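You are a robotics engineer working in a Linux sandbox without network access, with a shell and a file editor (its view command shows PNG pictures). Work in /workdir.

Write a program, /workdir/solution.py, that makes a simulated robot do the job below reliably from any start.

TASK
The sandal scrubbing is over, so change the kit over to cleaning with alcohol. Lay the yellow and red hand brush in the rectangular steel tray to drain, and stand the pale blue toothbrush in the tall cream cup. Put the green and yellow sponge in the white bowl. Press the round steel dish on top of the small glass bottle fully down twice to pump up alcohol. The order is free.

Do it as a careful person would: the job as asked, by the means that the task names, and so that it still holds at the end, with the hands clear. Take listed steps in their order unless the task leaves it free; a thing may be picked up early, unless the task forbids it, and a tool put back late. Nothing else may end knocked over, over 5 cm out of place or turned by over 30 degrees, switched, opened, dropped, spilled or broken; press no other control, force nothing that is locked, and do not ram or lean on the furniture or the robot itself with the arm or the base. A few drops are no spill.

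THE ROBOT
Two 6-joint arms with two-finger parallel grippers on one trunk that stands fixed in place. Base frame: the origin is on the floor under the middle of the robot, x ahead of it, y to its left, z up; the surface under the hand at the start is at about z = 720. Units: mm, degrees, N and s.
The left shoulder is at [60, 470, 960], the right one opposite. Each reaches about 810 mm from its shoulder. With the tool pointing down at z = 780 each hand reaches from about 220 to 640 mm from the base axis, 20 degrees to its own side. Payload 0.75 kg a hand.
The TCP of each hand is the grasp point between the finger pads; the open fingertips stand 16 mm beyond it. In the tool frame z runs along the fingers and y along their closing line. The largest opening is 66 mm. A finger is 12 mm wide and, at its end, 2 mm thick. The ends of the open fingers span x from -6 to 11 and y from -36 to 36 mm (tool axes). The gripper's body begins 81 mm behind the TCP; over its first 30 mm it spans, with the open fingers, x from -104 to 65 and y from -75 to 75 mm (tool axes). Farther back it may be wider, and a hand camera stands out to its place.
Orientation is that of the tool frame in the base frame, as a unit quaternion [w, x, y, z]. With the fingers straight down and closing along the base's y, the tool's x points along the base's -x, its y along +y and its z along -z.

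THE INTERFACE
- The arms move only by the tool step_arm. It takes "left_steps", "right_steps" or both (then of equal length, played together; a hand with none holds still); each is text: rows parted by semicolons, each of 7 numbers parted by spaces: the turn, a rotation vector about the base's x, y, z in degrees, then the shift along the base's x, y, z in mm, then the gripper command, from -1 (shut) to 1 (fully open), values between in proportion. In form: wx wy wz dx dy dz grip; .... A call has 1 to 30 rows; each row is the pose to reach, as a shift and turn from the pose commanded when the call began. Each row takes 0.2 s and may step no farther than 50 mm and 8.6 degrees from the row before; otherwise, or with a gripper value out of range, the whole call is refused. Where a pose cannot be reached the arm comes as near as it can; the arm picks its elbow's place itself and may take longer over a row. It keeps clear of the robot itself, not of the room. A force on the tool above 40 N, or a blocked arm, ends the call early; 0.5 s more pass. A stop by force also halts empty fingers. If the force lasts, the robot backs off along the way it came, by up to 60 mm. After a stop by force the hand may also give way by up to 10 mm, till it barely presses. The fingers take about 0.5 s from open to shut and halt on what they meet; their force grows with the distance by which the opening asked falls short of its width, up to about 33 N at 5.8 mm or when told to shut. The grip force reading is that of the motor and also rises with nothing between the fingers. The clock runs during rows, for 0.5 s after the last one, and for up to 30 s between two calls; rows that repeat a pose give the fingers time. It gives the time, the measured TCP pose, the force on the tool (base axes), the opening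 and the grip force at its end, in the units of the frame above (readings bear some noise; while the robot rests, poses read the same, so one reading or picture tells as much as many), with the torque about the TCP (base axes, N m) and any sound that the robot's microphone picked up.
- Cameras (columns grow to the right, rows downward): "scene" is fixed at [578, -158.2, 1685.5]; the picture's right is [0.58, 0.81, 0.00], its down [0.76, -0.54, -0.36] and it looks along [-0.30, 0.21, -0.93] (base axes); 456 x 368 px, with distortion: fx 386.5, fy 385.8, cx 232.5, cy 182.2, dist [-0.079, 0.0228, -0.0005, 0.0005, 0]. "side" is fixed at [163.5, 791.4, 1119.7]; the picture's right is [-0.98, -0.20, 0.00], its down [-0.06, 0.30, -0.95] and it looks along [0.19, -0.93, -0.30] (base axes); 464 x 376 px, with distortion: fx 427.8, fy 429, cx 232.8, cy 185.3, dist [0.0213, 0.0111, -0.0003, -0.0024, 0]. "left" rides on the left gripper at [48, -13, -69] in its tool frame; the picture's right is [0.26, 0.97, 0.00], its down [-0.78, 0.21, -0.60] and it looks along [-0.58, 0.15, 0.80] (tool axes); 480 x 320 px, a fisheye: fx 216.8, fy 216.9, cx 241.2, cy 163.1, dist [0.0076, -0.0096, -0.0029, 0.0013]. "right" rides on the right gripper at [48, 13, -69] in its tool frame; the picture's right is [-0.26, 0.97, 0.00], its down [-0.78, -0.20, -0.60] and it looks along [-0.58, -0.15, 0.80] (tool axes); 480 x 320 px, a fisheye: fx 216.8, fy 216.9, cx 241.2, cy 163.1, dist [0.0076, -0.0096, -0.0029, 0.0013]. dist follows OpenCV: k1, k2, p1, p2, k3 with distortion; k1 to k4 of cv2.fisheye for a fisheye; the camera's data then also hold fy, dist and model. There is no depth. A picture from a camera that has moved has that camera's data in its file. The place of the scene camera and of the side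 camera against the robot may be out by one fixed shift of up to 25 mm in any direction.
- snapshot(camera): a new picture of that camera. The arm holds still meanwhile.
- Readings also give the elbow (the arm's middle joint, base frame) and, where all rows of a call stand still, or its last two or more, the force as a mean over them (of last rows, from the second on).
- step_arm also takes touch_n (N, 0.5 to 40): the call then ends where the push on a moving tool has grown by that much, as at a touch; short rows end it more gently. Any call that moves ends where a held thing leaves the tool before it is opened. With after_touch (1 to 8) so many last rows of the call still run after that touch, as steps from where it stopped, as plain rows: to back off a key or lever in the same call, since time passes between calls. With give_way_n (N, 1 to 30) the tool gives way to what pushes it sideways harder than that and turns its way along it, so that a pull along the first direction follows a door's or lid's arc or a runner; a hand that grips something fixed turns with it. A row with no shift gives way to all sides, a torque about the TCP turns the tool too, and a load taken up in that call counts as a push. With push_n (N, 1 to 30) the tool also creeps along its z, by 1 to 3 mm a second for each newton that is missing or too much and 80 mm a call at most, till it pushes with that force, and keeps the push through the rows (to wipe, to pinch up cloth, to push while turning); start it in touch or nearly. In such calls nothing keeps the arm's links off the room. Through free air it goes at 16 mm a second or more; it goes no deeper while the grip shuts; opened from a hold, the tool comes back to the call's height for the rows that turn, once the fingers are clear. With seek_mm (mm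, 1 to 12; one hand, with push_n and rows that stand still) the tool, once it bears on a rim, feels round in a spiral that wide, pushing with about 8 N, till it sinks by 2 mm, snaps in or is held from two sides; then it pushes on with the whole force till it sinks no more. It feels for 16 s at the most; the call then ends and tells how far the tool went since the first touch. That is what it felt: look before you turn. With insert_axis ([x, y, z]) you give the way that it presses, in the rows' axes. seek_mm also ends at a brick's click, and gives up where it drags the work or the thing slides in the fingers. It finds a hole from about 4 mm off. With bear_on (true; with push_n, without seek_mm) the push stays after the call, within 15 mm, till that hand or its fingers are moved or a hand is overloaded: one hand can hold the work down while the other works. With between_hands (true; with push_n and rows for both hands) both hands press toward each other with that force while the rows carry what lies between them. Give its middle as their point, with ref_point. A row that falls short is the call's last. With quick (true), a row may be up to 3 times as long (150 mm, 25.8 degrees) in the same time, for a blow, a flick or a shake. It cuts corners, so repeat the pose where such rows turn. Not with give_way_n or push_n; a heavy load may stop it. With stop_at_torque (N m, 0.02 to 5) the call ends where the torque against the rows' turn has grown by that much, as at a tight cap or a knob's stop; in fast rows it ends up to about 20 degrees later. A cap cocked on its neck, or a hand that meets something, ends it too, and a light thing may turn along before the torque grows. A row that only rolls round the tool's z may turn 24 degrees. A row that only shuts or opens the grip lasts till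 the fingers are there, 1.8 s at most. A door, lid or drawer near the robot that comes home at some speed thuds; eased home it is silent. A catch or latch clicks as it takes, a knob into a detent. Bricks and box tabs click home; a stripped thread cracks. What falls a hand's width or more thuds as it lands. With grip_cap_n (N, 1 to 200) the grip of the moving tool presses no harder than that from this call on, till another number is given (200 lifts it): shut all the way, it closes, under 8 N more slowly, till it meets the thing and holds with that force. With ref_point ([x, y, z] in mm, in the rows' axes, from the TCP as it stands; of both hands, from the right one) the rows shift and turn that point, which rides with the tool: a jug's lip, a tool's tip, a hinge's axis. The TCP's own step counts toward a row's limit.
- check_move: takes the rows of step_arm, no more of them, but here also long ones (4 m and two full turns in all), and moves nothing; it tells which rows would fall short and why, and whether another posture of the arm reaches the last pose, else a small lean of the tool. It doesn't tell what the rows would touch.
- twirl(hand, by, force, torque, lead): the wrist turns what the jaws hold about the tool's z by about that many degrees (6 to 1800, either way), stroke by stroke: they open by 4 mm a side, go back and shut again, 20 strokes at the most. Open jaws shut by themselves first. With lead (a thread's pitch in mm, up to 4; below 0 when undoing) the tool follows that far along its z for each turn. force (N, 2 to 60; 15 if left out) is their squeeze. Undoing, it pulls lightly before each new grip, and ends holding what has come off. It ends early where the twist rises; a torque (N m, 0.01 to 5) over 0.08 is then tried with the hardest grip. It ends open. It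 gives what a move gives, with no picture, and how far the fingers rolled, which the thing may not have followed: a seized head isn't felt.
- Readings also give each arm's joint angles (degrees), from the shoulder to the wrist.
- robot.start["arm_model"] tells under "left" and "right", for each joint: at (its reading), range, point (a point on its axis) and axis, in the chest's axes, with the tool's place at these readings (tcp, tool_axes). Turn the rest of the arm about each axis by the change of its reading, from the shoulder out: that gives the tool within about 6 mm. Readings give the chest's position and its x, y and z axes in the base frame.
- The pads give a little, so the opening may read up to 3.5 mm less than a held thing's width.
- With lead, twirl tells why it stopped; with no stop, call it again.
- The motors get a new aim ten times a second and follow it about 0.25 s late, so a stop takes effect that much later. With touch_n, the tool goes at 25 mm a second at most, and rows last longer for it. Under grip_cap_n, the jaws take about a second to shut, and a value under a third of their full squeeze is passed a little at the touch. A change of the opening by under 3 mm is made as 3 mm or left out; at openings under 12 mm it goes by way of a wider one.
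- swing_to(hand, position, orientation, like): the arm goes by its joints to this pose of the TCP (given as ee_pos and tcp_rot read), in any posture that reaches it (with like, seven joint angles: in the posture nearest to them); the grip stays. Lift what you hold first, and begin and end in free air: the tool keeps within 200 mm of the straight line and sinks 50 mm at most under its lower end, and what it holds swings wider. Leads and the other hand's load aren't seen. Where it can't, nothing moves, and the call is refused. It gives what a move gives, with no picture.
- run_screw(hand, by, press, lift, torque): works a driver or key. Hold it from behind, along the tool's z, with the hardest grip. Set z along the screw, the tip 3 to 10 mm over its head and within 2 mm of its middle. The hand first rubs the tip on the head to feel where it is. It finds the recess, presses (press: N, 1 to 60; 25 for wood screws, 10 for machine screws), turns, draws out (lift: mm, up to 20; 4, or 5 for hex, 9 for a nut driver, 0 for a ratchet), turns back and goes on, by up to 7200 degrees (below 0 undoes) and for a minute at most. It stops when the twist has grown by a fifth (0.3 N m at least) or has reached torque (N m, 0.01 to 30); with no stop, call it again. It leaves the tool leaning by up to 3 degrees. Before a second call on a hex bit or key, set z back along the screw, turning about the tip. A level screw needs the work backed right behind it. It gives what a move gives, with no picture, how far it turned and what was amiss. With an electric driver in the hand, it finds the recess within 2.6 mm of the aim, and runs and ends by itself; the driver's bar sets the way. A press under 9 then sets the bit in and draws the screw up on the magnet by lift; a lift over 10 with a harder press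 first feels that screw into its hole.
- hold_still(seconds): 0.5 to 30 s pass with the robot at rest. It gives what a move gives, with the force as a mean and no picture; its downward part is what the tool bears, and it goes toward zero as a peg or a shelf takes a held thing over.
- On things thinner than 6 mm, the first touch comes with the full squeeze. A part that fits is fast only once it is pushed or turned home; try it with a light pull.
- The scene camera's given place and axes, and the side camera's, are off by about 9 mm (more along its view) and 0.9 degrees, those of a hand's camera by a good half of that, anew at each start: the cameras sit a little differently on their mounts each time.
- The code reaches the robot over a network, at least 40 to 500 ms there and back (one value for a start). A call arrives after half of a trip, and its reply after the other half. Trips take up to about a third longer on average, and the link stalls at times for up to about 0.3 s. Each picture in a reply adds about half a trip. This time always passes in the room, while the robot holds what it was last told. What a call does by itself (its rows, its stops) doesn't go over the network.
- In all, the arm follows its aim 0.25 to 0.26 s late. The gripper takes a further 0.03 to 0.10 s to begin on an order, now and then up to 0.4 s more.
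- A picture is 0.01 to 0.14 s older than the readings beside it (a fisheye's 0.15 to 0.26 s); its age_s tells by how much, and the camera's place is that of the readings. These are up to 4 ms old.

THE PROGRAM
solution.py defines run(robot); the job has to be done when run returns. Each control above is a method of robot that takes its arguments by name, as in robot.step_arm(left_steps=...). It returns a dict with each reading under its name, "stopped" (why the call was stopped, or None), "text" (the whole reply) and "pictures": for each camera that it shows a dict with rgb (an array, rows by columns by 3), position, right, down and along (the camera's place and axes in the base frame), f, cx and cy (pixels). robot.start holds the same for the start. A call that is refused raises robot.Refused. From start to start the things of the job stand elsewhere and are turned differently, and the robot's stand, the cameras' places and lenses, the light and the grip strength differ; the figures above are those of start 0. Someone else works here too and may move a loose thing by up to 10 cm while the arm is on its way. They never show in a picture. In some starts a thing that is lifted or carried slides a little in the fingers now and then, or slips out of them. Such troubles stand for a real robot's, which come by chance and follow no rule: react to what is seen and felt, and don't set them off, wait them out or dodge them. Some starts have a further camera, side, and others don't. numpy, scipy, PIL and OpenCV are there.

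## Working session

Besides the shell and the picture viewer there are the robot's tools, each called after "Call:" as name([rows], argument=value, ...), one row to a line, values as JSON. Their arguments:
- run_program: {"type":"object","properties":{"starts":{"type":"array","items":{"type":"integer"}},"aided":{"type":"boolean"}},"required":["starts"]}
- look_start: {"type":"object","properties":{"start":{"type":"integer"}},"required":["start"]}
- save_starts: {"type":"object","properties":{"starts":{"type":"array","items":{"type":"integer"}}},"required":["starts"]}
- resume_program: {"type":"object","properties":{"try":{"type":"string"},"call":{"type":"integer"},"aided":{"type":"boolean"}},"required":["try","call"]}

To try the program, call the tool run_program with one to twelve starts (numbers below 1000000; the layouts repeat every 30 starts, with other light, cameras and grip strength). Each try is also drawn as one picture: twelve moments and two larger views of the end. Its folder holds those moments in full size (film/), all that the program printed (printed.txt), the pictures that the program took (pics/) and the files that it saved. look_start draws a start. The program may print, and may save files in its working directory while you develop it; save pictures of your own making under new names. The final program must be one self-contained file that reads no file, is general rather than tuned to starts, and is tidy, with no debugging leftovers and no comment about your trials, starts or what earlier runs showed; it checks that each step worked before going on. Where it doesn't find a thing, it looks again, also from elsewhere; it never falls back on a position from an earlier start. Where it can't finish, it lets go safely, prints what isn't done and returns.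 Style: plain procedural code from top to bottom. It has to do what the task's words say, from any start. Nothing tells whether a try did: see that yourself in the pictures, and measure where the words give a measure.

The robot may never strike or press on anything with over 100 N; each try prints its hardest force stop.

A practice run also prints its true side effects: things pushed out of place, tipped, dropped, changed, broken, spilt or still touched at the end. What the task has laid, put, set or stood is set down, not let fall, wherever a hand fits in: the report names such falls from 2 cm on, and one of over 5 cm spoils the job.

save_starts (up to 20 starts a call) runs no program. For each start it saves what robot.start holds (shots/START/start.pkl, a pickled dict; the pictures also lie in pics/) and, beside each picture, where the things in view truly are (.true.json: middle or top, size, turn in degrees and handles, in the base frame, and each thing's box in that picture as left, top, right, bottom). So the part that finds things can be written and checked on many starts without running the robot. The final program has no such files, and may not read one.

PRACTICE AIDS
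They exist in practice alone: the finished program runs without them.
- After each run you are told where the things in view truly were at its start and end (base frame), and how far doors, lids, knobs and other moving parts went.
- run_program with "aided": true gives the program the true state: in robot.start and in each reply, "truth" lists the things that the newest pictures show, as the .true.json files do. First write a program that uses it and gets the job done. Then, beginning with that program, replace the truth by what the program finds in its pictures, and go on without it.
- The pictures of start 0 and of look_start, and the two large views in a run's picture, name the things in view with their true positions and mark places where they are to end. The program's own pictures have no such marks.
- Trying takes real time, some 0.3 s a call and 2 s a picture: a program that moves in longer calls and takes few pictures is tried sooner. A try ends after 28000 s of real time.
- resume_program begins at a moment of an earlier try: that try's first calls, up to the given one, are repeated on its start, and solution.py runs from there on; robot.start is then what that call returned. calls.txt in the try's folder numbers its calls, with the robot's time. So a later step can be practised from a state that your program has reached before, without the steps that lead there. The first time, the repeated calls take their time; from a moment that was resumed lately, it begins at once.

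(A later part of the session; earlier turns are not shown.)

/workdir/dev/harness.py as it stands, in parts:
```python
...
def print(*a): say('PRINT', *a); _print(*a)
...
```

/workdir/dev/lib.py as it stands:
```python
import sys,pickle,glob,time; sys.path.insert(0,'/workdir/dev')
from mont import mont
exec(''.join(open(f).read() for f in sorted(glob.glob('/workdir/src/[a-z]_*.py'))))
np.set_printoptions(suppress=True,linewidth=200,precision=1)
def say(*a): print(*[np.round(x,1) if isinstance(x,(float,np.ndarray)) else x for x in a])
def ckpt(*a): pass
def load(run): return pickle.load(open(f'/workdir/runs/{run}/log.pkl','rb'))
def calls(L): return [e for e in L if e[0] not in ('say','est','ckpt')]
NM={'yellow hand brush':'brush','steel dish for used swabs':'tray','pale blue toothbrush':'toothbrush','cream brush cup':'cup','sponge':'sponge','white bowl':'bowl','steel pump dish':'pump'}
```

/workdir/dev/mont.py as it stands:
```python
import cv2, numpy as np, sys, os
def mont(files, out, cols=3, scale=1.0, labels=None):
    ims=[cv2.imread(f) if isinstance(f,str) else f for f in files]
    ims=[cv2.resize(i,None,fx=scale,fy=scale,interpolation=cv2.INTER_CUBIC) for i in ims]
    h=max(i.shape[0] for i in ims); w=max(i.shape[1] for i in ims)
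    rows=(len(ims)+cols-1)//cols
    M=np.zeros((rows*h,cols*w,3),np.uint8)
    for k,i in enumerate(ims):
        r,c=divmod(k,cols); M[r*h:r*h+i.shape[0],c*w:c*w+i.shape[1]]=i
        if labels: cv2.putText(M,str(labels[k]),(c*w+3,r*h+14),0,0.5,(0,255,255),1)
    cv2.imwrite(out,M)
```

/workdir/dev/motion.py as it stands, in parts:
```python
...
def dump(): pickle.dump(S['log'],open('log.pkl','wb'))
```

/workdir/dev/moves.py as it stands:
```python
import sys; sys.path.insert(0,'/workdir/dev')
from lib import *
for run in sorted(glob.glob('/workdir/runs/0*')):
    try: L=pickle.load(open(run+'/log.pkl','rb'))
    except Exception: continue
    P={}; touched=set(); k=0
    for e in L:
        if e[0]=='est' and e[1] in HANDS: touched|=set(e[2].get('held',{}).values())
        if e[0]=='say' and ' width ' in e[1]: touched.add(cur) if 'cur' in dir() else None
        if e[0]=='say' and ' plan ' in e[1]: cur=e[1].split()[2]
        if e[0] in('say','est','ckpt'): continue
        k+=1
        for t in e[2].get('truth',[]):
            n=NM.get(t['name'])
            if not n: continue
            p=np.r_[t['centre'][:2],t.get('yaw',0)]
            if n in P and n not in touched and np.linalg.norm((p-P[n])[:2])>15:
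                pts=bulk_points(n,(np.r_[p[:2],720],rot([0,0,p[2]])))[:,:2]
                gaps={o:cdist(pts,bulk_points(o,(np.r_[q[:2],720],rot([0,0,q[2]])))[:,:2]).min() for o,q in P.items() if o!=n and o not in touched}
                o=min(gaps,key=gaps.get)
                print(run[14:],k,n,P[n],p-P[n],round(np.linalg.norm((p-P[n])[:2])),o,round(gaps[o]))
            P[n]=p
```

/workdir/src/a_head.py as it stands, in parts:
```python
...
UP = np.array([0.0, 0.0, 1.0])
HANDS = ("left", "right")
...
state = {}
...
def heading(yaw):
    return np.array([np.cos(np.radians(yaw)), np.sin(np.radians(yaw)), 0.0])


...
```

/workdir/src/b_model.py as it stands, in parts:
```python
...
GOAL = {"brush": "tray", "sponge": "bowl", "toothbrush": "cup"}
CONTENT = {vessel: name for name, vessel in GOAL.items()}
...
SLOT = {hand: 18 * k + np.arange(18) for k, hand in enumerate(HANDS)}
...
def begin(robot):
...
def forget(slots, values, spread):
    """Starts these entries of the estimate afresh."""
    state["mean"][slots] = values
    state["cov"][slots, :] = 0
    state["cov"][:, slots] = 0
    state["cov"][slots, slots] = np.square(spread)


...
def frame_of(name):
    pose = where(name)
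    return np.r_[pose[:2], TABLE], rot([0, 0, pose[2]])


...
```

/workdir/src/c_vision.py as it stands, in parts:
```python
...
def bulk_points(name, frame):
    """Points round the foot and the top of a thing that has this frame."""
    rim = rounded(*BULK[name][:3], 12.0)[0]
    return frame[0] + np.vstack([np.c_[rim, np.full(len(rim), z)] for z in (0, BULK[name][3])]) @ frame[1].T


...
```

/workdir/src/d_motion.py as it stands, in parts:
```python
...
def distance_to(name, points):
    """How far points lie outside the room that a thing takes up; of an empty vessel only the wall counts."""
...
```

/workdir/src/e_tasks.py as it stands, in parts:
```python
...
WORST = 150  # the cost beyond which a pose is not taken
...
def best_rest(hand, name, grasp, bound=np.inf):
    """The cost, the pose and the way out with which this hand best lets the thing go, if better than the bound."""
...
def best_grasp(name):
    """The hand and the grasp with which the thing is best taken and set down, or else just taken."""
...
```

```bash
cd /workdir && sed -i "s/^    P={}; touched/    if int(run[14:17])<13: continue\n    P={}; touched/" dev/moves.py && python3 dev/moves.py
```

```text
013_start2 27 sponge [ 349. -176.    0.] [ -3. -17.   0.] 17 pump 32
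013_start2 52 sponge [ 344. -195.    0.] [ -2. -15.   0.] 15 pump 15
013_start2 77 sponge [ 337. -223.    0.] [ -1. -18.   0.] 18 pump 5
015_start12 144 toothbrush [ 443.   64. -106.] [-46. -20.   0.] 50 cup 88
015_start13 96 brush [340. 130.   0.] [ -6. -55.   4.] 55 toothbrush 23
016_start16 91 brush [340.  80.   0.] [85. 32. -2.] 91 cup 69
016_start18 142 brush [405. 224. -91.] [-48. -53.   5.] 72 tray 28
018_start10 23 sponge [ 280. -221.    0.] [42.  3.  0.] 42 pump 60
018_start10 24 sponge [ 322. -218.    0.] [-38.  -1.   0.] 38 pump 72
018_start10 37 sponge [ 279. -213.    0.] [37. -6.  0.] 37 pump 61
018_start10 38 sponge [ 316. -219.    0.] [-39.   1.   0.] 39 pump 76
018_start10 51 sponge [ 273. -218.    0.] [15.  2.  0.] 15 pump 73
018_start10 52 sponge [ 288. -216.    0.] [37.  0.  0.] 37 pump 62
018_start10 53 sponge [ 325. -216.    0.] [-36.   1.   0.] 36 pump 73
018_start10 55 sponge [ 278. -208.    0.] [ -85. -369.    0.] 379 pump 219
018_start18 21 sponge [292. -91.   0.] [36. -2.  0.] 36 bowl 3
018_start18 22 sponge [328. -93.   0.] [-37.   1.   0.] 37 bowl 39
018_start18 35 sponge [281. -88.   0.] [36. -2.  0.] 36 bowl 13
018_start18 36 sponge [317. -90.   0.] [-37.  -1.   0.] 37 toothbrush 49
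018_start18 50 sponge [274. -88.   0.] [34.  0.  0.] 34 bowl 22
018_start18 51 sponge [308. -88.   0.] [-35.  -3.   0.] 35 toothbrush 49
018_start18 66 sponge [269. -89.   0.] [39. -2.  0.] 39 bowl 22
018_start18 67 sponge [308. -91.   0.] [-40.   1.   0.] 40 toothbrush 48
018_start18 80 sponge [261. -81.   0.] [38. -1.  0.] 38 bowl 32
018_start18 81 sponge [299. -82.   0.] [-38.  -1.   0.] 38 toothbrush 41
018_start18 95 sponge [264. -81.   0.] [37. -1.  0.] 37 bowl 31
018_start18 96 sponge [301. -82.   0.] [-36.  -3.   0.] 36 toothbrush 43
018_start18 97 sponge [265. -85.   0.] [-13.   8.   0.] 15 toothbrush 36
018_start18 109 sponge [249. -74.   0.] [38. -1.  0.] 38 toothbrush 33
018_start18 110 sponge [287. -75.   0.] [-36.   0.   0.] 36 toothbrush 34
018_start18 124 sponge [247. -76.   0.] [37. -2.  0.] 37 toothbrush 36
018_start18 125 sponge [284. -78.   0.] [-36.  -1.   0.] 36 toothbrush 38
018_start18 127 sponge [244. -77.   0.] [-165. -120.    0.] 204 toothbrush 226
019_start10 22 sponge [ 285. -219.    0.] [50. -7.  0.] 50 pump 50
019_start10 23 sponge [ 335. -226.    0.] [-53.   8.   0.] 54 pump 74
019_start10 24 sponge [ 282. -218.    0.] [28. -2.  0.] 28 pump 62
019_start10 43 sponge [ 309. -215.    0.] [33.  2.  0.] 33 bowl 62
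019_start10 44 sponge [ 342. -213.    0.] [-36.  -7.   0.] 37 pump 63
019_start10 58 sponge [ 311. -223.    0.] [35.  9.  0.] 36 bowl 60
019_start10 59 sponge [ 346. -214.    0.] [-35. -10.   0.] 36 pump 58
019_start10 72 sponge [ 311. -223.    0.] [36. 10.  0.] 37 bowl 59
019_start10 73 sponge [ 347. -213.    0.] [-35. -11.   0.] 37 pump 57
019_start10 87 sponge [ 311. -225.    0.] [34.  9.  0.] 35 pump 59
019_start10 88 sponge [ 345. -216.    0.] [-35. -13.   0.] 37 pump 53
019_start10 101 sponge [ 311. -233.    0.] [33. 10.  0.] 34 pump 52
019_start10 102 sponge [ 344. -223.    0.] [-34. -11.   0.] 36 pump 48
019_start10 117 sponge [ 312. -231.    0.] [34. 12.  0.] 36 pump 56
019_start10 118 sponge [ 346. -219.    0.] [-32. -16.   0.] 36 pump 46
019_start10 132 sponge [ 311. -221.    0.] [32.  9.  0.] 33 bowl 60
019_start10 133 sponge [ 343. -212.    0.] [-34. -11.   0.] 36 pump 59
019_start10 147 sponge [ 314. -214.    0.] [32.  6.  0.] 33 bowl 55
019_start10 148 sponge [ 346. -208.    0.] [-35. -10.   0.] 36 pump 63
019_start10 160 sponge [ 313. -218.    0.] [34.  5.  0.] 34 bowl 59
019_start10 161 sponge [ 347. -213.    0.] [-36.  -6.   0.] 36 pump 62
019_start10 174 sponge [ 314. -220.    0.] [34.  8.  0.] 35 bowl 58
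019_start10 175 sponge [ 348. -212.    0.] [-35. -10.   0.] 36 pump 59
019_start10 187 sponge [ 314. -223.    0.] [31.  8.  0.] 32 pump 60
019_start10 188 sponge [ 345. -215.    0.] [-35.  -9.   0.] 36 pump 58
019_start10 200 sponge [ 310. -224.    0.] [35.  8.  0.] 36 pump 59
019_start10 201 sponge [ 345. -216.    0.] [-36. -12.   0.] 38 pump 54
019_start10 217 sponge [ 309. -225.    0.] [35. 12.  0.] 37 bowl 61
019_start10 218 sponge [ 344. -213.    0.] [-31. -13.   0.] 34 pump 55
019_start10 232 sponge [ 309. -224.    0.] [32. 10.  0.] 34 pump 61
019_start10 233 sponge [ 341. -214.    0.] [-30. -14.   0.] 33 pump 54
019_start10 246 sponge [ 310. -223.    0.] [31. 10.  0.] 33 bowl 62
019_start10 247 sponge [ 341. -213.    0.] [-30. -16.   0.] 34 pump 53
019_start10 260 sponge [ 310. -228.    0.] [31.  8.  0.] 32 pump 55
019_start10 261 sponge [ 341. -220.    0.] [-31. -10.   0.] 33 pump 52
019_start10 274 sponge [ 310. -227.    0.] [34.  9.  0.] 35 pump 57
019_start10 275 sponge [ 344. -218.    0.] [-34. -11.   0.] 36 pump 53
019_start10 290 sponge [ 314. -222.    0.] [32.  5.  0.] 32 pump 58
019_start10 291 sponge [ 346. -217.    0.] [-32.  -8.   0.] 33 pump 56
019_start10 305 sponge [ 313. -228.    0.] [31. 15.  0.] 34 bowl 61
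019_start10 306 sponge [ 344. -213.    0.] [-32. -17.   0.] 36 pump 51
019_start10 321 sponge [ 315. -223.    0.] [30.  8.  0.] 31 pump 60
019_start10 322 sponge [ 345. -215.    0.] [-33. -12.   0.] 35 pump 54
019_start10 336 sponge [ 313. -220.    0.] [31.  7.  0.] 32 bowl 61
019_start10 337 sponge [ 344. -213.    0.] [-32. -12.   0.] 34 pump 56
019_start10 351 sponge [ 314. -215.    0.] [30. 10.  0.] 32 bowl 54
019_start10 352 sponge [ 344. -205.    0.] [-31. -11.   0.] 33 pump 64
019_start10 366 sponge [ 313. -219.    0.] [35.  8.  0.] 36 bowl 57
019_start10 367 sponge [ 348. -211.    0.] [-35.  -8.   0.] 36 pump 62
019_start10 382 sponge [ 315. -213.    0.] [35.  7.  0.] 36 bowl 51
019_start10 383 sponge [ 350. -206.    0.] [-35.  -8.   0.] 36 pump 66
019_start10 396 sponge [ 314. -215.    0.] [32.  6.  0.] 33 bowl 56
019_start10 397 sponge [ 346. -209.    0.] [-32. -10.   0.] 34 pump 61
019_start10 411 sponge [ 310. -219.    0.] [33.  5.  0.] 33 pump 61
019_start10 412 sponge [ 343. -214.    0.] [-33.  -8.   0.] 34 pump 60
019_start14 21 sponge [ 331. -176.    0.] [41.  9.  0.] 42 pump 58
019_start14 22 sponge [ 372. -167.    0.] [-43. -10.   0.] 44 pump 50
019_start14 37 sponge [ 328. -175.    0.] [42. 10.  0.] 43 pump 60
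019_start14 38 sponge [ 370. -165.    0.] [-44. -12.   0.] 46 pump 51
019_start14 51 sponge [ 328. -174.    0.] [41.  7.  0.] 42 pump 58
019_start14 52 sponge [ 369. -167.    0.] [-44. -12.   0.] 46 pump 49
019_start14 66 sponge [ 326. -182.    0.] [45.  8.  0.] 46 pump 51
019_start14 67 sponge [ 371. -174.    0.] [-46.  -9.   0.] 47 pump 45
019_start14 80 sponge [ 325. -179.    0.] [43.  5.  0.] 43 pump 51
019_start14 81 sponge [ 368. -174.    0.] [-43.  -9.   0.] 44 pump 45
019_start14 95 sponge [ 327. -188.    0.] [42. 12.  0.] 44 pump 49
019_start14 96 sponge [ 369. -176.    0.] [-43. -14.   0.] 45 pump 38
019_start14 110 sponge [ 331. -190.    0.] [39. 10.  0.] 40 pump 45
019_start14 111 sponge [ 370. -180.    0.] [-40. -13.   0.] 42 pump 34
019_start14 127 sponge [ 333. -187.    0.] [43. 10.  0.] 44 pump 48
019_start14 128 sponge [ 376. -177.    0.] [-44. -13.   0.] 46 pump 37
019_start14 140 sponge [ 332. -182.    0.] [44. 10.  0.] 45 pump 53
019_start14 141 sponge [ 376. -172.    0.] [-44. -11.   0.] 45 pump 44
019_start14 155 sponge [ 331. -179.    0.] [43.  8.  0.] 44 pump 54
019_start14 156 sponge [ 374. -171.    0.] [-44. -12.   0.] 46 pump 44
019_start14 169 sponge [ 329. -178.    0.] [44.  6.  0.] 44 pump 53
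019_start14 170 sponge [ 373. -172.    0.] [-43.  -9.   0.] 44 pump 46
019_start14 184 sponge [ 330. -176.    0.] [44.  7.  0.] 45 pump 56
019_start14 185 sponge [ 374. -169.    0.] [-44. -10.   0.] 45 pump 48
019_start14 198 sponge [ 329. -175.    0.] [44.  7.  0.] 45 pump 57
019_start14 199 sponge [ 373. -168.    0.] [-45.  -9.   0.] 46 pump 51
019_start14 212 sponge [ 330. -176.    0.] [42.  7.  0.] 43 pump 56
019_start14 213 sponge [ 372. -169.    0.] [-45. -12.   0.] 47 pump 47
019_start14 229 sponge [ 330. -175.    0.] [45.  8.  0.] 46 pump 58
019_start14 230 sponge [ 375. -167.    0.] [-47. -12.   0.] 49 pump 49
019_start14 243 sponge [ 327. -177.    0.] [46. 10.  0.] 47 pump 58
019_start14 244 sponge [ 373. -167.    0.] [-47. -12.   0.] 49 pump 49
019_start14 258 sponge [ 329. -176.    0.] [43.  8.  0.] 44 pump 57
019_start14 259 sponge [ 372. -168.    0.] [-45. -12.   0.] 47 pump 48
019_start14 270 sponge [ 324. -182.    0.] [49. 31.  0.] 58 bowl 60
019_start18 22 sponge [287. -92.   0.] [46. -9.  0.] 47 bowl 3
019_start18 23 sponge [ 333. -101.    0.] [-50.   7.   0.] 50 bowl 47
019_start18 24 sponge [283. -94.   0.] [18. -1.  0.] 18 bowl 29
019_start18 39 sponge [303. -90.   0.] [37.  7.  0.] 38 bowl 3
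019_start18 40 sponge [340. -83.   0.] [-38. -11.   0.] 40 bowl 28
019_start18 54 sponge [306. -89.   0.] [39.  8.  0.] 40 bowl 3
019_start18 55 sponge [345. -81.   0.] [-40. -12.   0.] 42 bowl 25
019_start18 69 sponge [304. -92.   0.] [40.  6.  0.] 40 bowl 3
019_start18 70 sponge [344. -86.   0.] [-40.  -9.   0.] 41 bowl 26
019_start18 83 sponge [305. -90.   0.] [38.  5.  0.] 38 bowl 2
019_start18 84 sponge [343. -85.   0.] [-40. -11.   0.] 41 bowl 28
019_start18 98 sponge [305. -97.   0.] [42. 14.  0.] 44 bowl 4
019_start18 99 sponge [347. -83.   0.] [-40. -13.   0.] 42 bowl 24
019_start18 112 sponge [307. -99.   0.] [-53.  40.   0.] 66 toothbrush 17
019_start18 116 sponge [253. -63.   0.] [-27. -18.   0.] 32 toothbrush 46
019_start8 21 sponge [298. -95.   0.] [44.  4.  0.] 44 toothbrush 39
019_start8 22 sponge [342. -91.   0.] [-45.  -9.   0.] 46 toothbrush 54
019_start8 35 sponge [ 307. -103.    0.] [46.  8.  0.] 47 toothbrush 41
019_start8 36 sponge [353. -95.   0.] [-46.  -8.   0.] 47 toothbrush 56
019_start8 50 sponge [ 310. -100.    0.] [44.  8.  0.] 45 toothbrush 38
019_start8 51 sponge [354. -92.   0.] [-46. -12.   0.] 48 toothbrush 57
019_start8 64 sponge [ 311. -100.    0.] [39.  2.  0.] 39 toothbrush 45
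019_start8 65 sponge [350. -98.   0.] [-41.  -7.   0.] 42 toothbrush 58
019_start8 77 sponge [ 311. -101.    0.] [42.  4.  0.] 42 toothbrush 43
019_start8 78 sponge [353. -97.   0.] [-43.  -7.   0.] 44 toothbrush 56
019_start8 91 sponge [ 313. -102.    0.] [42.  4.  0.] 42 toothbrush 44
019_start8 92 sponge [355. -98.   0.] [-44.  -7.   0.] 45 toothbrush 57
019_start8 106 sponge [ 310. -113.    0.] [44. 11.  0.] 45 toothbrush 48
019_start8 107 sponge [ 354. -102.    0.] [-45. -14.   0.] 47 toothbrush 68
019_start8 123 sponge [ 310. -112.    0.] [49. -5.  0.] 49 bowl 47
019_start8 124 sponge [ 359. -117.    0.] [-52.   3.   0.] 52 toothbrush 67
019_start8 153 sponge [ 311. -108.    0.] [50. -3.  0.] 50 bowl 47
019_start8 154 sponge [ 361. -111.    0.] [-51.   5.   0.] 51 toothbrush 58
019_start8 168 sponge [ 311. -107.    0.] [48. -4.  0.] 48 bowl 49
019_start8 169 sponge [ 359. -111.    0.] [-51.   3.   0.] 51 toothbrush 61
019_start8 182 sponge [ 312. -106.    0.] [48. -1.  0.] 48 bowl 48
019_start8 183 sponge [ 360. -107.    0.] [-49.   3.   0.] 49 toothbrush 56
019_start8 196 sponge [ 315. -104.    0.] [46. -3.  0.] 46 bowl 47
019_start8 197 sponge [ 361. -107.    0.] [-48.   3.   0.] 48 toothbrush 56
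019_start8 211 sponge [ 311. -104.    0.] [49. -4.  0.] 49 bowl 48
019_start8 212 sponge [ 360. -108.    0.] [-50.   2.   0.] 50 toothbrush 58
019_start8 227 sponge [ 312. -107.    0.] [40. 10.  0.] 41 toothbrush 44
019_start8 228 sponge [352. -97.   0.] [-42. -14.   0.] 44 toothbrush 63
019_start8 243 sponge [ 311. -110.    0.] [43.  5.  0.] 43 toothbrush 51
019_start8 244 sponge [ 354. -105.    0.] [-42.  -9.   0.] 43 toothbrush 66
019_start8 259 sponge [ 308. -119.    0.] [47. 17.  0.] 50 toothbrush 48
019_start8 260 sponge [ 355. -102.    0.] [-46. -16.   0.] 49 toothbrush 70
019_start8 274 sponge [ 306. -111.    0.] [44.  5.  0.] 44 toothbrush 53
019_start8 275 sponge [ 350. -106.    0.] [-43.  -8.   0.] 44 toothbrush 67
019_start8 289 sponge [ 311. -108.    0.] [37.  2.  0.] 37 toothbrush 53
019_start8 290 sponge [ 348. -106.    0.] [-39.  -7.   0.] 40 toothbrush 65
019_start8 304 sponge [ 311. -108.    0.] [42.  6.  0.] 42 toothbrush 48
019_start8 305 sponge [ 353. -102.    0.] [-42.  -6.   0.] 42 toothbrush 60
019_start8 317 sponge [ 311. -108.    0.] [40.  4.  0.] 40 toothbrush 51
019_start8 318 sponge [ 351. -104.    0.] [-40.  -8.   0.] 41 toothbrush 64
019_start8 333 sponge [ 311. -106.    0.] [49. -4.  0.] 49 bowl 48
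019_start8 334 sponge [ 360. -110.    0.] [-50.   3.   0.] 50 toothbrush 59
019_start8 347 sponge [ 317. -105.    0.] [48. -6.  0.] 48 bowl 43
019_start8 348 sponge [ 365. -111.    0.] [-52.   3.   0.] 52 toothbrush 60
019_start8 360 sponge [ 318. -105.    0.] [48. -3.  0.] 48 bowl 42
019_start8 361 sponge [ 366. -108.    0.] [-51.   1.   0.] 51 toothbrush 59
019_start8 374 sponge [ 311. -106.    0.] [46. -2.  0.] 46 bowl 51
019_start8 375 sponge [ 357. -108.    0.] [-49.   3.   0.] 49 toothbrush 58
019_start8 387 sponge [ 310. -101.    0.] [49. -6.  0.] 49 bowl 49
019_start8 388 sponge [ 359. -107.    0.] [-50.   3.   0.] 50 toothbrush 57
019_start8 401 sponge [ 313. -100.    0.] [47. -4.  0.] 47 bowl 49
019_start8 402 sponge [ 360. -104.    0.] [-51.   0.   0.] 51 toothbrush 57
019_start8 415 sponge [ 311. -102.    0.] [46. -4.  0.] 46 bowl 51
019_start8 416 sponge [ 357. -106.    0.] [-48.   1.   0.] 48 toothbrush 58
020_start33 131 toothbrush [376. 157.  66.] [-16. -92.   1.] 93 bowl 95
020_start34 93 brush [305. 235.  86.] [77. 10.  8.] 78 tray 34
020_start37 88 brush [ 314.  162. -144.] [59. 72. -1.] 93 tray 42
024_start18 28 brush [407. 222. -91.] [  2. -79.  -1.] 79 cup 4
024_start18 29 brush [409. 143. -92.] [-3. 79.  1.] 79 tray 44
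024_start18 48 toothbrush [269.  71. 106.] [ -1. -81.   0.] 81 sponge 4
024_start18 49 toothbrush [268. -10. 106.] [ 0. 79.  0.] 79 sponge 45
024_start18 69 sponge [285. -96.   0.] [ 1. 80.  0.] 80 toothbrush 3
024_start18 70 sponge [286. -16.   0.] [ -1. -78.   0.] 78 bowl 45
024_start18 88 brush [404. 224. -92.] [  1. -80.   0.] 80 cup 4
024_start18 89 brush [405. 144. -92.] [-2. 80.  0.] 80 tray 41
024_start18 108 toothbrush [266.  74. 105.] [  0. -80.  -1.] 80 sponge 5
024_start18 109 toothbrush [266.  -6. 104.] [-1. 79.  1.] 79 sponge 52
024_start18 127 sponge [284. -95.   0.] [ 2. 80.  0.] 80 toothbrush 4
024_start18 128 sponge [286. -15.   0.] [ -1. -80.   0.] 80 bowl 45
024_start18 147 brush [400. 225. -88.] [  1. -79.  -1.] 79 cup 5
024_start18 148 brush [401. 146. -89.] [-3. 79.  0.] 79 tray 34
024_start18 165 toothbrush [265.  73. 105.] [  1. -79.   0.] 79 sponge 5
024_start18 166 toothbrush [266.  -6. 105.] [-1. 79.  0.] 79 sponge 50
024_start18 184 sponge [284. -95.   0.] [ 3. 79.  0.] 79 toothbrush 2
024_start18 185 sponge [287. -16.   0.] [ -4. -77.   0.] 77 bowl 47
024_start18 204 brush [400. 225. -86.] [  2. -78.   1.] 78 cup 1
024_start18 205 brush [402. 147. -85.] [-4. 76. -1.] 76 tray 32
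024_start18 224 toothbrush [265.  72. 105.] [  1. -80.  -1.] 80 sponge 3
< truncated lines 217-221 >
...89.] [ 0. 78.  0.] 78 tray 38
024_start18 285 toothbrush [265.  76. 106.] [  2. -81.   0.] 81 sponge 3
024_start18 286 toothbrush [267.  -5. 106.] [-3. 80. -1.] 80 sponge 51
024_start18 307 sponge [282. -92.   0.] [ 0. 80.  0.] 80 toothbrush 6
024_start18 308 sponge [282. -12.   0.] [  0. -79.   0.] 79 bowl 48
024_start18 325 brush [401. 224. -89.] [ -1. -19. -69.] 19 tray 59
024_start18 336 toothbrush [263.  76. 105.] [-102.  103. -192.] 145 tray 72
024_start18 349 sponge [282. -93.   0.] [ 0. 79.  0.] 79 bowl 71
024_start18 350 sponge [282. -14.   0.] [ -2. -78.   0.] 78 bowl 50
024_start18 373 brush [ 403.  204. -158.] [ -1. -80.   0.] 80 cup 38
024_start18 374 brush [ 402.  124. -158.] [ 1. 78.  0.] 78 tray 63
024_start18 375 brush [ 403.  202. -158.] [-1. 26.  0.] 26 tray 42
024_start18 396 sponge [287. -95.   0.] [ 0. 78.  0.] 78 bowl 65
024_start18 397 sponge [287. -17.   0.] [ -1. -76.   0.] 76 bowl 44
024_start18 401 sponge [283. -93.   0.] [16.  7.  0.] 17 bowl 32
024_start18 416 brush [ 406.  227. -159.] [  0. -79.   0.] 79 cup 59
024_start18 417 brush [ 406.  148. -159.] [-1. 79.  0.] 79 tray 43
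024_start18 436 sponge [302. -73.   0.] [ 0. 79.  0.] 79 cup 51
024_start18 437 sponge [302.   6.   0.] [ -1. -79.   0.] 79 bowl 32
024_start18 438 sponge [301. -73.   0.] [-20. -10.   0.] 22 bowl 50
024_start18 457 brush [ 408.  225. -158.] [ -1. -78.  -1.] 78 cup 58
024_start18 458 brush [ 407.  147. -159.] [ 2. 79.  1.] 79 tray 48
024_start48 31 brush [406. 224. -91.] [  1. -80.   0.] 80 cup 4
024_start48 32 brush [407. 144. -91.] [-2. 81.  0.] 81 tray 41
024_start48 51 toothbrush [268.  72. 105.] [ -1. -79.   0.] 79 sponge 6
024_start48 52 toothbrush [267.  -7. 105.] [ 1. 78.  0.] 78 sponge 47
024_start48 71 sponge [286. -93.   0.] [ 0. 80.  0.] 80 toothbrush 4
024_start48 72 sponge [286. -13.   0.] [ -1. -79.   0.] 79 bowl 45
024_start48 91 brush [407. 223. -93.] [  0. -79.   0.] 79 cup 5
024_start48 92 brush [407. 144. -93.] [ 1. 79.  1.] 79 tray 46
024_start48 110 toothbrush [267.  75. 106.] [  1. -79.   0.] 79 sponge 2
024_start48 111 toothbrush [268.  -4. 106.] [-3. 78.  0.] 78 sponge 51
024_start48 130 sponge [286. -94.   0.] [ 1. 80.  0.] 80 toothbrush 5
024_start48 131 sponge [287. -14.   0.] [ -1. -78.   0.] 78 bowl 44
024_start48 150 brush [408. 224. -95.] [ -1. -80.   0.] 80 cup 2
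024_start48 151 brush [407. 144. -95.] [ 0. 79.  0.] 79 tray 48
024_start48 168 toothbrush [267.  74. 105.] [  1. -80.   0.] 80 sponge 3
024_start48 169 toothbrush [268.  -6. 105.] [-3. 80.  0.] 80 sponge 51
024_start48 188 sponge [284. -93.   0.] [ 0. 79.  0.] 79 toothbrush 5
024_start48 189 sponge [284. -14.   0.] [ -1. -78.   0.] 78 bowl 47
024_start48 209 brush [ 408.  224. -101.] [ -1. -80.   0.] 80 cup 6
024_start48 210 brush [ 407.  144. -101.] [ 0. 79.  0.] 79 tray 55
024_start48 228 toothbrush [265.  74. 105.] [  1. -79.   0.] 79 sponge 5
024_start48 229 toothbrush [266.  -5. 105.] [ 0. 80.  1.] 80 sponge 53
024_start48 249 sponge [287. -95.   0.] [ 0. 79.  0.] 79 toothbrush 3
024_start48 250 sponge [287. -16.   0.] [ -1. -78.   0.] 78 bowl 44
024_start48 268 brush [400. 226. -98.] [  0. -80.   0.] 80 cup 9
024_start48 269 brush [400. 146. -98.] [ 0. 79.  0.] 79 tray 44
024_start48 287 toothbrush [268.  74. 105.] [  0. -80.  -1.] 80 sponge 3
024_start48 288 toothbrush [268.  -6. 104.] [-2. 78.  1.] 78 sponge 49
024_start48 308 sponge [284. -92.   0.] [ 1. 80.  0.] 80 toothbrush 6
024_start48 309 sponge [285. -12.   0.] [  0. -79.   0.] 79 bowl 45
024_start48 327 brush [404. 227. -99.] [  0. -79.   1.] 79 cup 6
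024_start48 328 brush [404. 148. -98.] [-1. 78. -1.] 78 tray 47
024_start48 347 toothbrush [270.  72. 105.] [ -1. -79.   0.] 79 sponge 3
024_start48 348 toothbrush [269.  -7. 105.] [ 2. 78.  1.] 78 sponge 49
024_start48 367 sponge [286. -94.   0.] [ 2. 79.  0.] 79 toothbrush 2
024_start48 368 sponge [288. -15.   0.] [ -2. -78.   0.] 78 bowl 44
024_start48 386 brush [ 408.  224. -104.] [  0. -80.   0.] 80 cup 9
024_start48 387 brush [ 408.  144. -104.] [ 0. 79.  0.] 79 tray 59
024_start48 406 toothbrush [269.  71. 105.] [  0. -79.   0.] 79 sponge 3
024_start48 407 toothbrush [269.  -8. 105.] [ 0. 77.  0.] 77 sponge 46
024_start48 428 sponge [284. -95.   0.] [ 0. 79.  0.] 79 toothbrush 6
024_start48 429 sponge [284. -16.   0.] [  0. -77.   0.] 77 bowl 46
024_start48 447 brush [ 405.  225. -105.] [  0. -79.   0.] 79 cup 13
024_start48 448 brush [ 405.  146. -105.] [-1. 77.  0.] 77 tray 57
024_start48 467 toothbrush [266.  75. 105.] [  0. -80.   0.] 80 sponge 5
024_start48 468 toothbrush [266.  -5. 105.] [ 0. 80.  0.] 80 sponge 51
024_start48 487 sponge [284. -94.   0.] [ 0. 78.  0.] 78 toothbrush 4
024_start48 488 sponge [284. -16.   0.] [ -1. -77.   0.] 77 bowl 47
025_start18 26 brush [404. 224. -91.] [-42. -40. 244.] 58 tray 15
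025_start18 37 brush [363. 184. 153.] [25. 11.  0.] 27 tray 20
025_start18 77 brush [390. 197. 119.] [  8. -21.  -4.] 22 cup 27
025_start18 87 brush [398. 175. 115.] [ 35.  14. -25.] 38 cup 34
025_start18 98 brush [434. 188.  91.] [-47.   3.  -1.] 47 tray 45
025_start18 152 brush [384. 194.  79.] [-70.  18. -29.] 72 toothbrush 11
025_start18 165 brush [314. 214.  51.] [ 73. -18.   0.] 75 toothbrush 75
026_start18 68 toothbrush [268.  74. 105.] [164. 145.   0.] 219 tray 51
026_start18 338 toothbrush [434. 221.  87.] [ 36. -18. -12.] 40 cup 41
026_start18 358 toothbrush [476. 202.  75.] [-41.  19.   0.] 45 cup 61
026_start18 525 toothbrush [433. 222.  71.] [ 22. -20. -14.] 30 cup 54
026_start18 545 toothbrush [457. 203.  55.] [-21.  19.   0.] 28 cup 82
026_start18 587 toothbrush [429. 226.  47.] [ 12. -39.  -6.] 41 cup 67
026_start18 607 toothbrush [449. 183.  42.] [-15.  38.   0.] 41 cup 99
027_start42 26 sponge [339. -24.   0.] [   2. -357.    0.] 357 pump 87
027_start42 28 sponge [ 342. -387.    0.] [30.  0.  0.] 30 pump 85
027_start42 45 sponge [ 368. -389.    0.] [-27.  14.   0.] 30 pump 82
027_start42 47 sponge [ 339. -374.    0.] [37. 17.  0.] 41 pump 55
027_start42 63 sponge [ 372. -365.    0.] [-21. -40.   0.] 45 pump 107
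027_start42 65 sponge [ 351. -406.    0.] [-12. -39.   0.] 41 pump 149
027_start42 80 sponge [ 341. -444.    0.] [ 3. 63.  0.] 63 pump 86
027_start42 82 sponge [ 345. -378.    0.] [44. -9.  0.] 45 pump 82
027_start42 97 sponge [ 395. -387.    0.] [18.  5.  0.] 19 pump 77
027_start42 98 sponge [ 413. -382.    0.] [-63.   0.   0.] 63 pump 85
027_start42 100 sponge [ 351. -384.    0.] [-1. 16.  0.] 16 pump 72
027_start42 116 sponge [ 354. -366.    0.] [ -6. -19.   0.] 20 pump 89
027_start42 118 sponge [ 351. -386.    0.] [-18.   9.   0.] 20 pump 87
027_start42 135 sponge [ 352. -378.    0.] [ 8. 14.  0.] 16 pump 66
027_start42 150 sponge [ 350. -362.    0.] [-33. -24.   0.] 41 pump 102
027_start42 152 sponge [ 316. -385.    0.] [17. 54.  0.] 57 pump 48
027_start42 159 brush [390. 180.   0.] [29. 58. -8.] 65 tray 15
027_start42 182 brush [422. 237.  -8.] [-70. -53. -23.] 88 toothbrush 38
027_start42 184 brush [352. 185. -32.] [-12.  27. -10.] 30 toothbrush 61
027_start42 202 brush [343. 213. -42.] [ 10. -29.  -5.] 31 toothbrush 42
027_start42 222 brush [356. 180. -48.] [-17.  -2. -34.] 17 toothbrush 82
027_start42 224 brush [339. 177. -81.] [70.  9. 66.] 71 toothbrush 6
027_start42 243 brush [410. 185. -15.] [-36. -25. 117.] 44 toothbrush 55
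027_start42 244 brush [374. 160. 102.] [ -17.    4. -246.] 17 tray 62
027_start42 245 brush [ 357.  164. -144.] [-11.  15. 134.] 19 toothbrush 67
027_start42 248 brush [346. 186.  16.] [-13.   8.  14.] 15 tray 59
027_start42 268 brush [346. 186.   3.] [ 6. 17. -2.] 18 tray 54
027_start42 285 brush [354. 202.   1.] [ -4. -29.  40.] 29 tray 59
027_start42 304 brush [356. 162.  42.] [-11.  22. -17.] 25 tray 57
027_start42 306 brush [344. 185.  25.] [-43. -33. -18.] 54 toothbrush 103
027_start42 320 toothbrush [ 461.   55. -115.] [-19.   0.  11.] 19 cup 45
027_start42 322 toothbrush [ 441.   57. -104.] [41. -6. 12.] 41 cup 26
027_start42 342 toothbrush [486.  47. -92.] [-43.   8.   8.] 44 brush 53
027_start42 384 toothbrush [442.  57. -73.] [29. -5.  5.] 29 brush 59
027_start42 402 toothbrush [476.  50. -68.] [-26.   8.   8.] 27 brush 30
027_start42 424 toothbrush [445.  53. -63.] [23. 16. -5.] 28 brush 53
027_start42 442 toothbrush [474.  69. -67.] [-27. -12.   3.] 30 brush 31
027_start42 444 toothbrush [447.  56. -64.] [42. 38. 21.] 57 brush 43
027_start42 462 toothbrush [496.  94. -46.] [-50. -32. -57.] 59 cup 40
027_start42 464 toothbrush [ 443.   58. -102.] [-36.   9. -14.] 37 brush 56
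027_start43 28 sponge [ 335. -139.    0.] [ 3. 38.  0.] 38 bowl 64
027_start43 30 sponge [ 337. -102.    0.] [44. 50.  0.] 67 toothbrush 19
027_start43 45 sponge [382. -52.   0.] [-32. -51.   0.] 60 bowl 52
027_start43 47 sponge [ 350. -105.    0.] [-45.   0.   0.] 45 toothbrush 94
027_start43 63 sponge [ 308. -101.    0.] [29.  1.  0.] 29 bowl 65
027_start43 65 sponge [336. -99.   0.] [57. 22.  0.] 61 bowl 19
027_start43 80 sponge [393. -76.   0.] [-36. -27.   0.] 45 bowl 45
027_start43 82 sponge [ 355. -103.    0.] [-66.  11.   0.] 67 toothbrush 87
027_start43 98 sponge [293. -88.   0.] [67. -2.  0.] 67 bowl 45
027_start43 100 sponge [356. -92.   0.] [-15. -31.   0.] 34 bowl 58
027_start43 117 sponge [ 341. -118.    0.] [13. 19.  0.] 23 bowl 49
027_start43 119 sponge [353. -98.   0.] [-13.  39.   0.] 41 toothbrush 39
027_start43 133 sponge [343. -58.   0.] [ 10. -47.   0.] 48 bowl 49
027_start43 135 sponge [ 353. -104.    0.] [ 6. 21.  0.] 22 bowl 47
027_start43 152 sponge [361. -77.   0.] [-21. -16.   0.] 26 bowl 64
027_start43 154 sponge [339. -94.   0.] [15.  2.  0.] 15 bowl 50
027_start43 166 brush [341. 132.   0.] [ 15.  22. -19.] 27 tray 34
027_start43 174 brush [356. 154. -19.] [-41.  35.   0.] 54 tray 15
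027_start43 182 brush [323. 183. -19.] [ -7. -24.   1.] 25 tray 42
027_start43 200 brush [317. 159. -18.] [110. -33.  -9.] 115 tray 47
027_start43 202 brush [429. 127. -27.] [-38. -56.  17.] 68 toothbrush 25
027_start43 220 brush [393.  67. -11.] [ 28.  49. -30.] 56 tray 46
027_start43 222 brush [421. 119. -40.] [43. 76. 41.] 87 cup 7
027_start43 236 cup [ 491.  251. -100.] [10. 27. 53.] 29 brush 29
027_start43 245 brush [466. 195.   1.] [-41. -64.  43.] 76 toothbrush 42
027_start43 247 brush [423. 130.  43.] [-47.  11. -10.] 48 toothbrush 59
027_start43 265 brush [378. 140.  32.] [ 43. -14.  32.] 45 toothbrush 32
027_start43 267 brush [420. 125.  64.] [ 17. -14.  16.] 22 toothbrush 23
027_start43 285 brush [439. 108.  80.] [-18.  18.   0.] 25 toothbrush 32
027_start43 287 brush [418. 126.  80.] [-22.  -8. -28.] 23 toothbrush 18
027_start43 304 brush [397. 117.  52.] [24.  6.  9.] 25 toothbrush 30
027_start43 318 toothbrush [426.  -4. -20.] [ 17. 380.  27.] 380 tray 17
027_start43 360 toothbrush [461. 382.  34.] [-16.   0.  -2.] 16 tray 12
027_start43 362 toothbrush [443. 384.  32.] [ 13. -19.  -7.] 23 tray 12
027_start43 381 toothbrush [463. 364.  26.] [-19.  16. -72.] 25 cup 4
027_start43 383 toothbrush [443. 379. -46.] [-17.  39.  -6.] 43 cup 26
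027_start43 402 toothbrush [431. 415. -50.] [ 14. -34.  54.] 37 tray 24
027_start43 404 toothbrush [446. 382.   4.] [  5. -15.  -8.] 16 tray 27
027_start43 443 toothbrush [446. 382.  17.] [-28.  54.  26.] 61 tray 24
027_start43 462 toothbrush [419. 438.  43.] [ 12. -25. -11.] 28 tray 18
027_start44 29 sponge [ 333. -177.    0.] [45. 50.  0.] 67 bowl 42
027_start44 30 sponge [ 378. -127.    0.] [-40. -29.   0.] 49 pump 69
027_start44 32 sponge [ 337. -154.    0.] [19. 57.  0.] 60 toothbrush 28
027_start44 48 sponge [358. -88.   0.] [ -3. -50.   0.] 50 bowl 67
027_start44 50 sponge [ 355. -139.    0.] [-20.  26.   0.] 33 toothbrush 47
027_start44 79 sponge [ 328. -140.    0.] [-2. 18.  0.] 18 toothbrush 58
027_start44 96 sponge [ 324. -123.    0.] [ 27. -20.   0.] 34 bowl 73
027_start44 98 sponge [ 353. -144.    0.] [-31.  18.   0.] 36 toothbrush 63
027_start44 113 sponge [ 327. -123.    0.] [ 26. -23.   0.] 35 bowl 73
027_start44 131 sponge [ 353. -135.    0.] [-18. -12.   0.] 22 pump 79
027_start44 133 sponge [ 336. -147.    0.] [  8. -21.   0.] 22 pump 57
027_start44 148 sponge [ 347. -171.    0.] [-3. 25.  0.] 25 toothbrush 77
027_start44 165 brush [340. 129.   0.] [132. 243. -20.] 277 tray 93
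027_start44 167 brush [471. 376. -21.] [-3. 61. 72.] 61 tray 99
027_start44 175 brush [468. 437.  51.] [-49. -38.   0.] 62 tray 40
027_start44 184 brush [431. 399.  51.] [ 17. -14.  -3.] 22 tray 45
027_start44 201 brush [452. 379.  46.] [28. -9. 54.] 29 tray 71
027_start44 203 brush [480. 371. 100.] [-61. -56.  25.] 83 tray 16
027_start44 220 brush [424. 316. 125.] [48. 64. 43.] 80 tray 91
027_start44 222 brush [473. 380. 167.] [ 59. -73. -17.] 94 cup 85
027_start44 239 brush [532. 305. 149.] [ -61.   63. -323.] 88 tray 63
027_start44 241 brush [ 470.  367. -173.] [-30. 113. 341.] 117 tray 171
027_start44 258 brush [439. 478. 168.] [  33. -112. -324.] 117 tray 50
027_start44 260 brush [ 469.  366. -156.] [ 12. -16.   0.] 20 tray 42
027_start44 278 brush [ 482.  346. -157.] [ 0. 19. 27.] 19 tray 49
027_start44 298 brush [ 493.  349. -138.] [-6. 25. 56.] 26 tray 78
027_start44 300 brush [484. 373. -82.] [-101.    1.    6.] 101 tray 19
027_start44 316 toothbrush [332.  26. -47.] [14. 28. 14.] 31 bowl 43
027_start44 318 toothbrush [347.  54. -32.] [11. 18. -1.] 21 bowl 44
027_start44 337 toothbrush [361.  70. -35.] [-15. -13.  48.] 20 cup 78
027_start44 358 toothbrush [352.  37.  -1.] [-11.  20. -21.] 23 bowl 50
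027_start44 360 toothbrush [341.  57. -23.] [-13. -11.  -8.] 17 bowl 56
027_start44 379 toothbrush [333.  40. -31.] [ 13.  18. -10.] 22 bowl 48
027_start44 402 toothbrush [345.  54.  17.] [  9. -41. -11.] 42 bowl 34
027_start44 422 toothbrush [355.   7.   6.] [ -7.  46. -15.] 47 bowl 52
027_start44 424 toothbrush [346.  57.  -9.] [ 1. 15.  0.] 15 bowl 67
027_start44 445 toothbrush [345.  57. -14.] [ -7. -33.  -8.] 34 bowl 37
027_start44 464 toothbrush [338.  18. -22.] [ 6. 33. -3.] 34 bowl 44
027_start44 466 toothbrush [343.  52. -25.] [-37. -44. -27.] 57 sponge 39
028_start45 207 toothbrush [373. -33.  -2.] [  2. -16.  15.] 16 bowl 104
029_start65 127 toothbrush [389.  34.   2.] [-8. 56. 15.] 57 cup 73
029_start69 93 brush [309. 168.  44.] [ 40. -78.   7.] 88 cup 46
030_start67 27 brush [ 314.  162. -144.] [62. 33. -1.] 70 cup 28
031_start73 57 toothbrush [425.   4. -19.] [-36.  48.   1.] 60 bowl 112
031_start75 88 toothbrush [370. -36.  -2.] [69. -7. -7.] 69 bowl 77
031_start75 112 toothbrush [439. -43.  -9.] [ 12. -30. -11.] 32 bowl 36
031_start76 37 sponge [322. -92.   0.] [  0. -19.   0.] 19 bowl 71
033_start63 107 tray [376. 393.  86.] [-42.  -9.  -3.] 43 toothbrush 90
033_start74 140 cup [ 516.  156. -123.] [-61. -44.  -2.] 75 tray 56
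033_start75 92 brush [ 402.   28. -175.] [-56.  33.   1.] 65 tray 65
034_start91 25 brush [331. 124. -32.] [100.  -4.  -4.] 100 cup 16
035_start104 25 brush [340. 130.   0.] [ 91. -39.   3.] 99 cup 12
```

```bash
cd /workdir && cat > dev/mc.py <<'EOF'
# mc.py out layouts...: person moves one thing; is there still a grasp and a rest?
import sys,json,glob; sys.path.insert(0,'/workdir/dev')
from lib import *; import lib
class R: pass
def setup(n,P,name):
    r=R(); r.start=pickle.load(open(f'/workdir/shots/{n}/start.pkl','rb')); begin(r)
    for k,p in P.items(): forget(SLOT[k],p,[1,1,1]); state['known'].add(k)
    for o in ('sponge','brush','toothbrush'):
        if o==name: break
        state['known'].discard(o); state['placed'][o]=(frame_of(GOAL[o])[0]+UP*{'sponge':35,'brush':6,'toothbrush':0}[o],frame_of(GOAL[o])[1])
def layout(n):
    T={}
    for f in glob.glob(f'/workdir/shots/{n}/pics/*.true.json'):
        j=json.load(open(f)); j=j if isinstance(j,list) else j.get('things',j)
        for t in j: T[t['name']]=t
    P={NM[k]:np.array([*t['centre'][:2],t.get('yaw',0)],float) for k,t in T.items() if k in NM}
    for f in glob.glob(f'/workdir/runs/0[1-3]*_start{n}/log.pkl')+glob.glob(f'/workdir/runs/0[1-3]*_start{n+30}/log.pkl')+glob.glob(f'/workdir/runs/0[1-3]*_start{n+60}/log.pkl'):
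        E=[e for e in pickle.load(open(f,'rb')) if e[0]=='est' and e[1] in HANDS and 'sponge' in e[2]['known']]
        if E: P['sponge'][2]=E[min(3,len(E)-1)][2]['mean'][SLOT['sponge']][2]; break
    return P
def judge(n,P,name):
    setup(n,P,name); out=[]; lib.say=lambda *a: out.append(a)
    try: hand,grasp=best_grasp(name)
    except Trouble: return 'NOGRASP',0
    c=best_rest(hand,name,grasp,2*WORST)
    return ('NOREST' if not c[1] else 'ok'),out[0][3]
if __name__=='__main__':
    cases=[]
    for n in map(int,sys.argv[2:]):
        P0=layout(n); rng=np.random.default_rng(n)
        for thing in ('sponge','brush','toothbrush','bowl','tray','cup'):
            name=CONTENT.get(thing,thing); k=0
            for _ in range(200):
                P=dict(P0); P[thing]=P0[thing]+np.r_[heading(rng.uniform(0,360))[:2]*rng.uniform(50,100),rng.uniform(-10,10)]
                setup(n,P,name); pts=bulk_points(thing,frame_of(thing)); d=pts[:,:2]-P['pump'][:2]
                state['placed']={}
                for o in CONTENT: state['placed'][CONTENT[o]]=(np.array([0,0,0.]),np.eye(3))
                if min(distance_to(o,pts[pts[:,2]<721]).min() for o in state['known']-{thing})<10 or d[:,0].min()<-150 or d[:,0].max()>215 or ((d[:,0]>135)&(d[:,1]>570)).any(): continue
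                res=judge(n,P,name); cases.append((n,thing,name,P,res)); k+=1
                if k==6: break
    pickle.dump(cases,open(sys.argv[1],'wb'))
EOF
cat > dev/mcsum.py <<'EOF'
import pickle,sys,numpy as np
C=sum([pickle.load(open(f,'rb')) for f in sys.argv[1:]],[])
for t in ('sponge','brush','toothbrush','bowl','tray','cup'):
    c=[x for x in C if x[1]==t]; r=[x[4][0] for x in c]; v=np.array([x[4][1] for x in c])
    print(t,len(c),'nograsp',r.count('NOGRASP'),'norest',r.count('NOREST'),'cost>60',(v>60).sum(),'>100',(v>100).sum(),[x[0] for x in c if x[4][0]!='ok'])
EOF
time (python3 dev/mc.py /tmp/mc0.pkl 0 1 2 3 4 5 6 7 8 9 & python3 dev/mc.py /tmp/mc1.pkl 10 11 12 13 14 15 16 17 18 19; wait); python3 dev/mcsum.py /tmp/mc[01].pkl
```

```text
sponge 120 nograsp 0 norest 0 cost>60 1 >100 0 []
brush 120 nograsp 3 norest 0 cost>60 10 >100 3 [5, 10, 11]
toothbrush 120 nograsp 0 norest 5 cost>60 16 >100 6 [12, 13, 13, 15, 15]
bowl 120 nograsp 0 norest 0 cost>60 1 >100 0 []
tray 120 nograsp 0 norest 0 cost>60 10 >100 0 []
cup 120 nograsp 2 norest 0 cost>60 6 >100 5 [0, 18]
real	2m33.771s
user	4m48.722s
sys	0m0.866s
```

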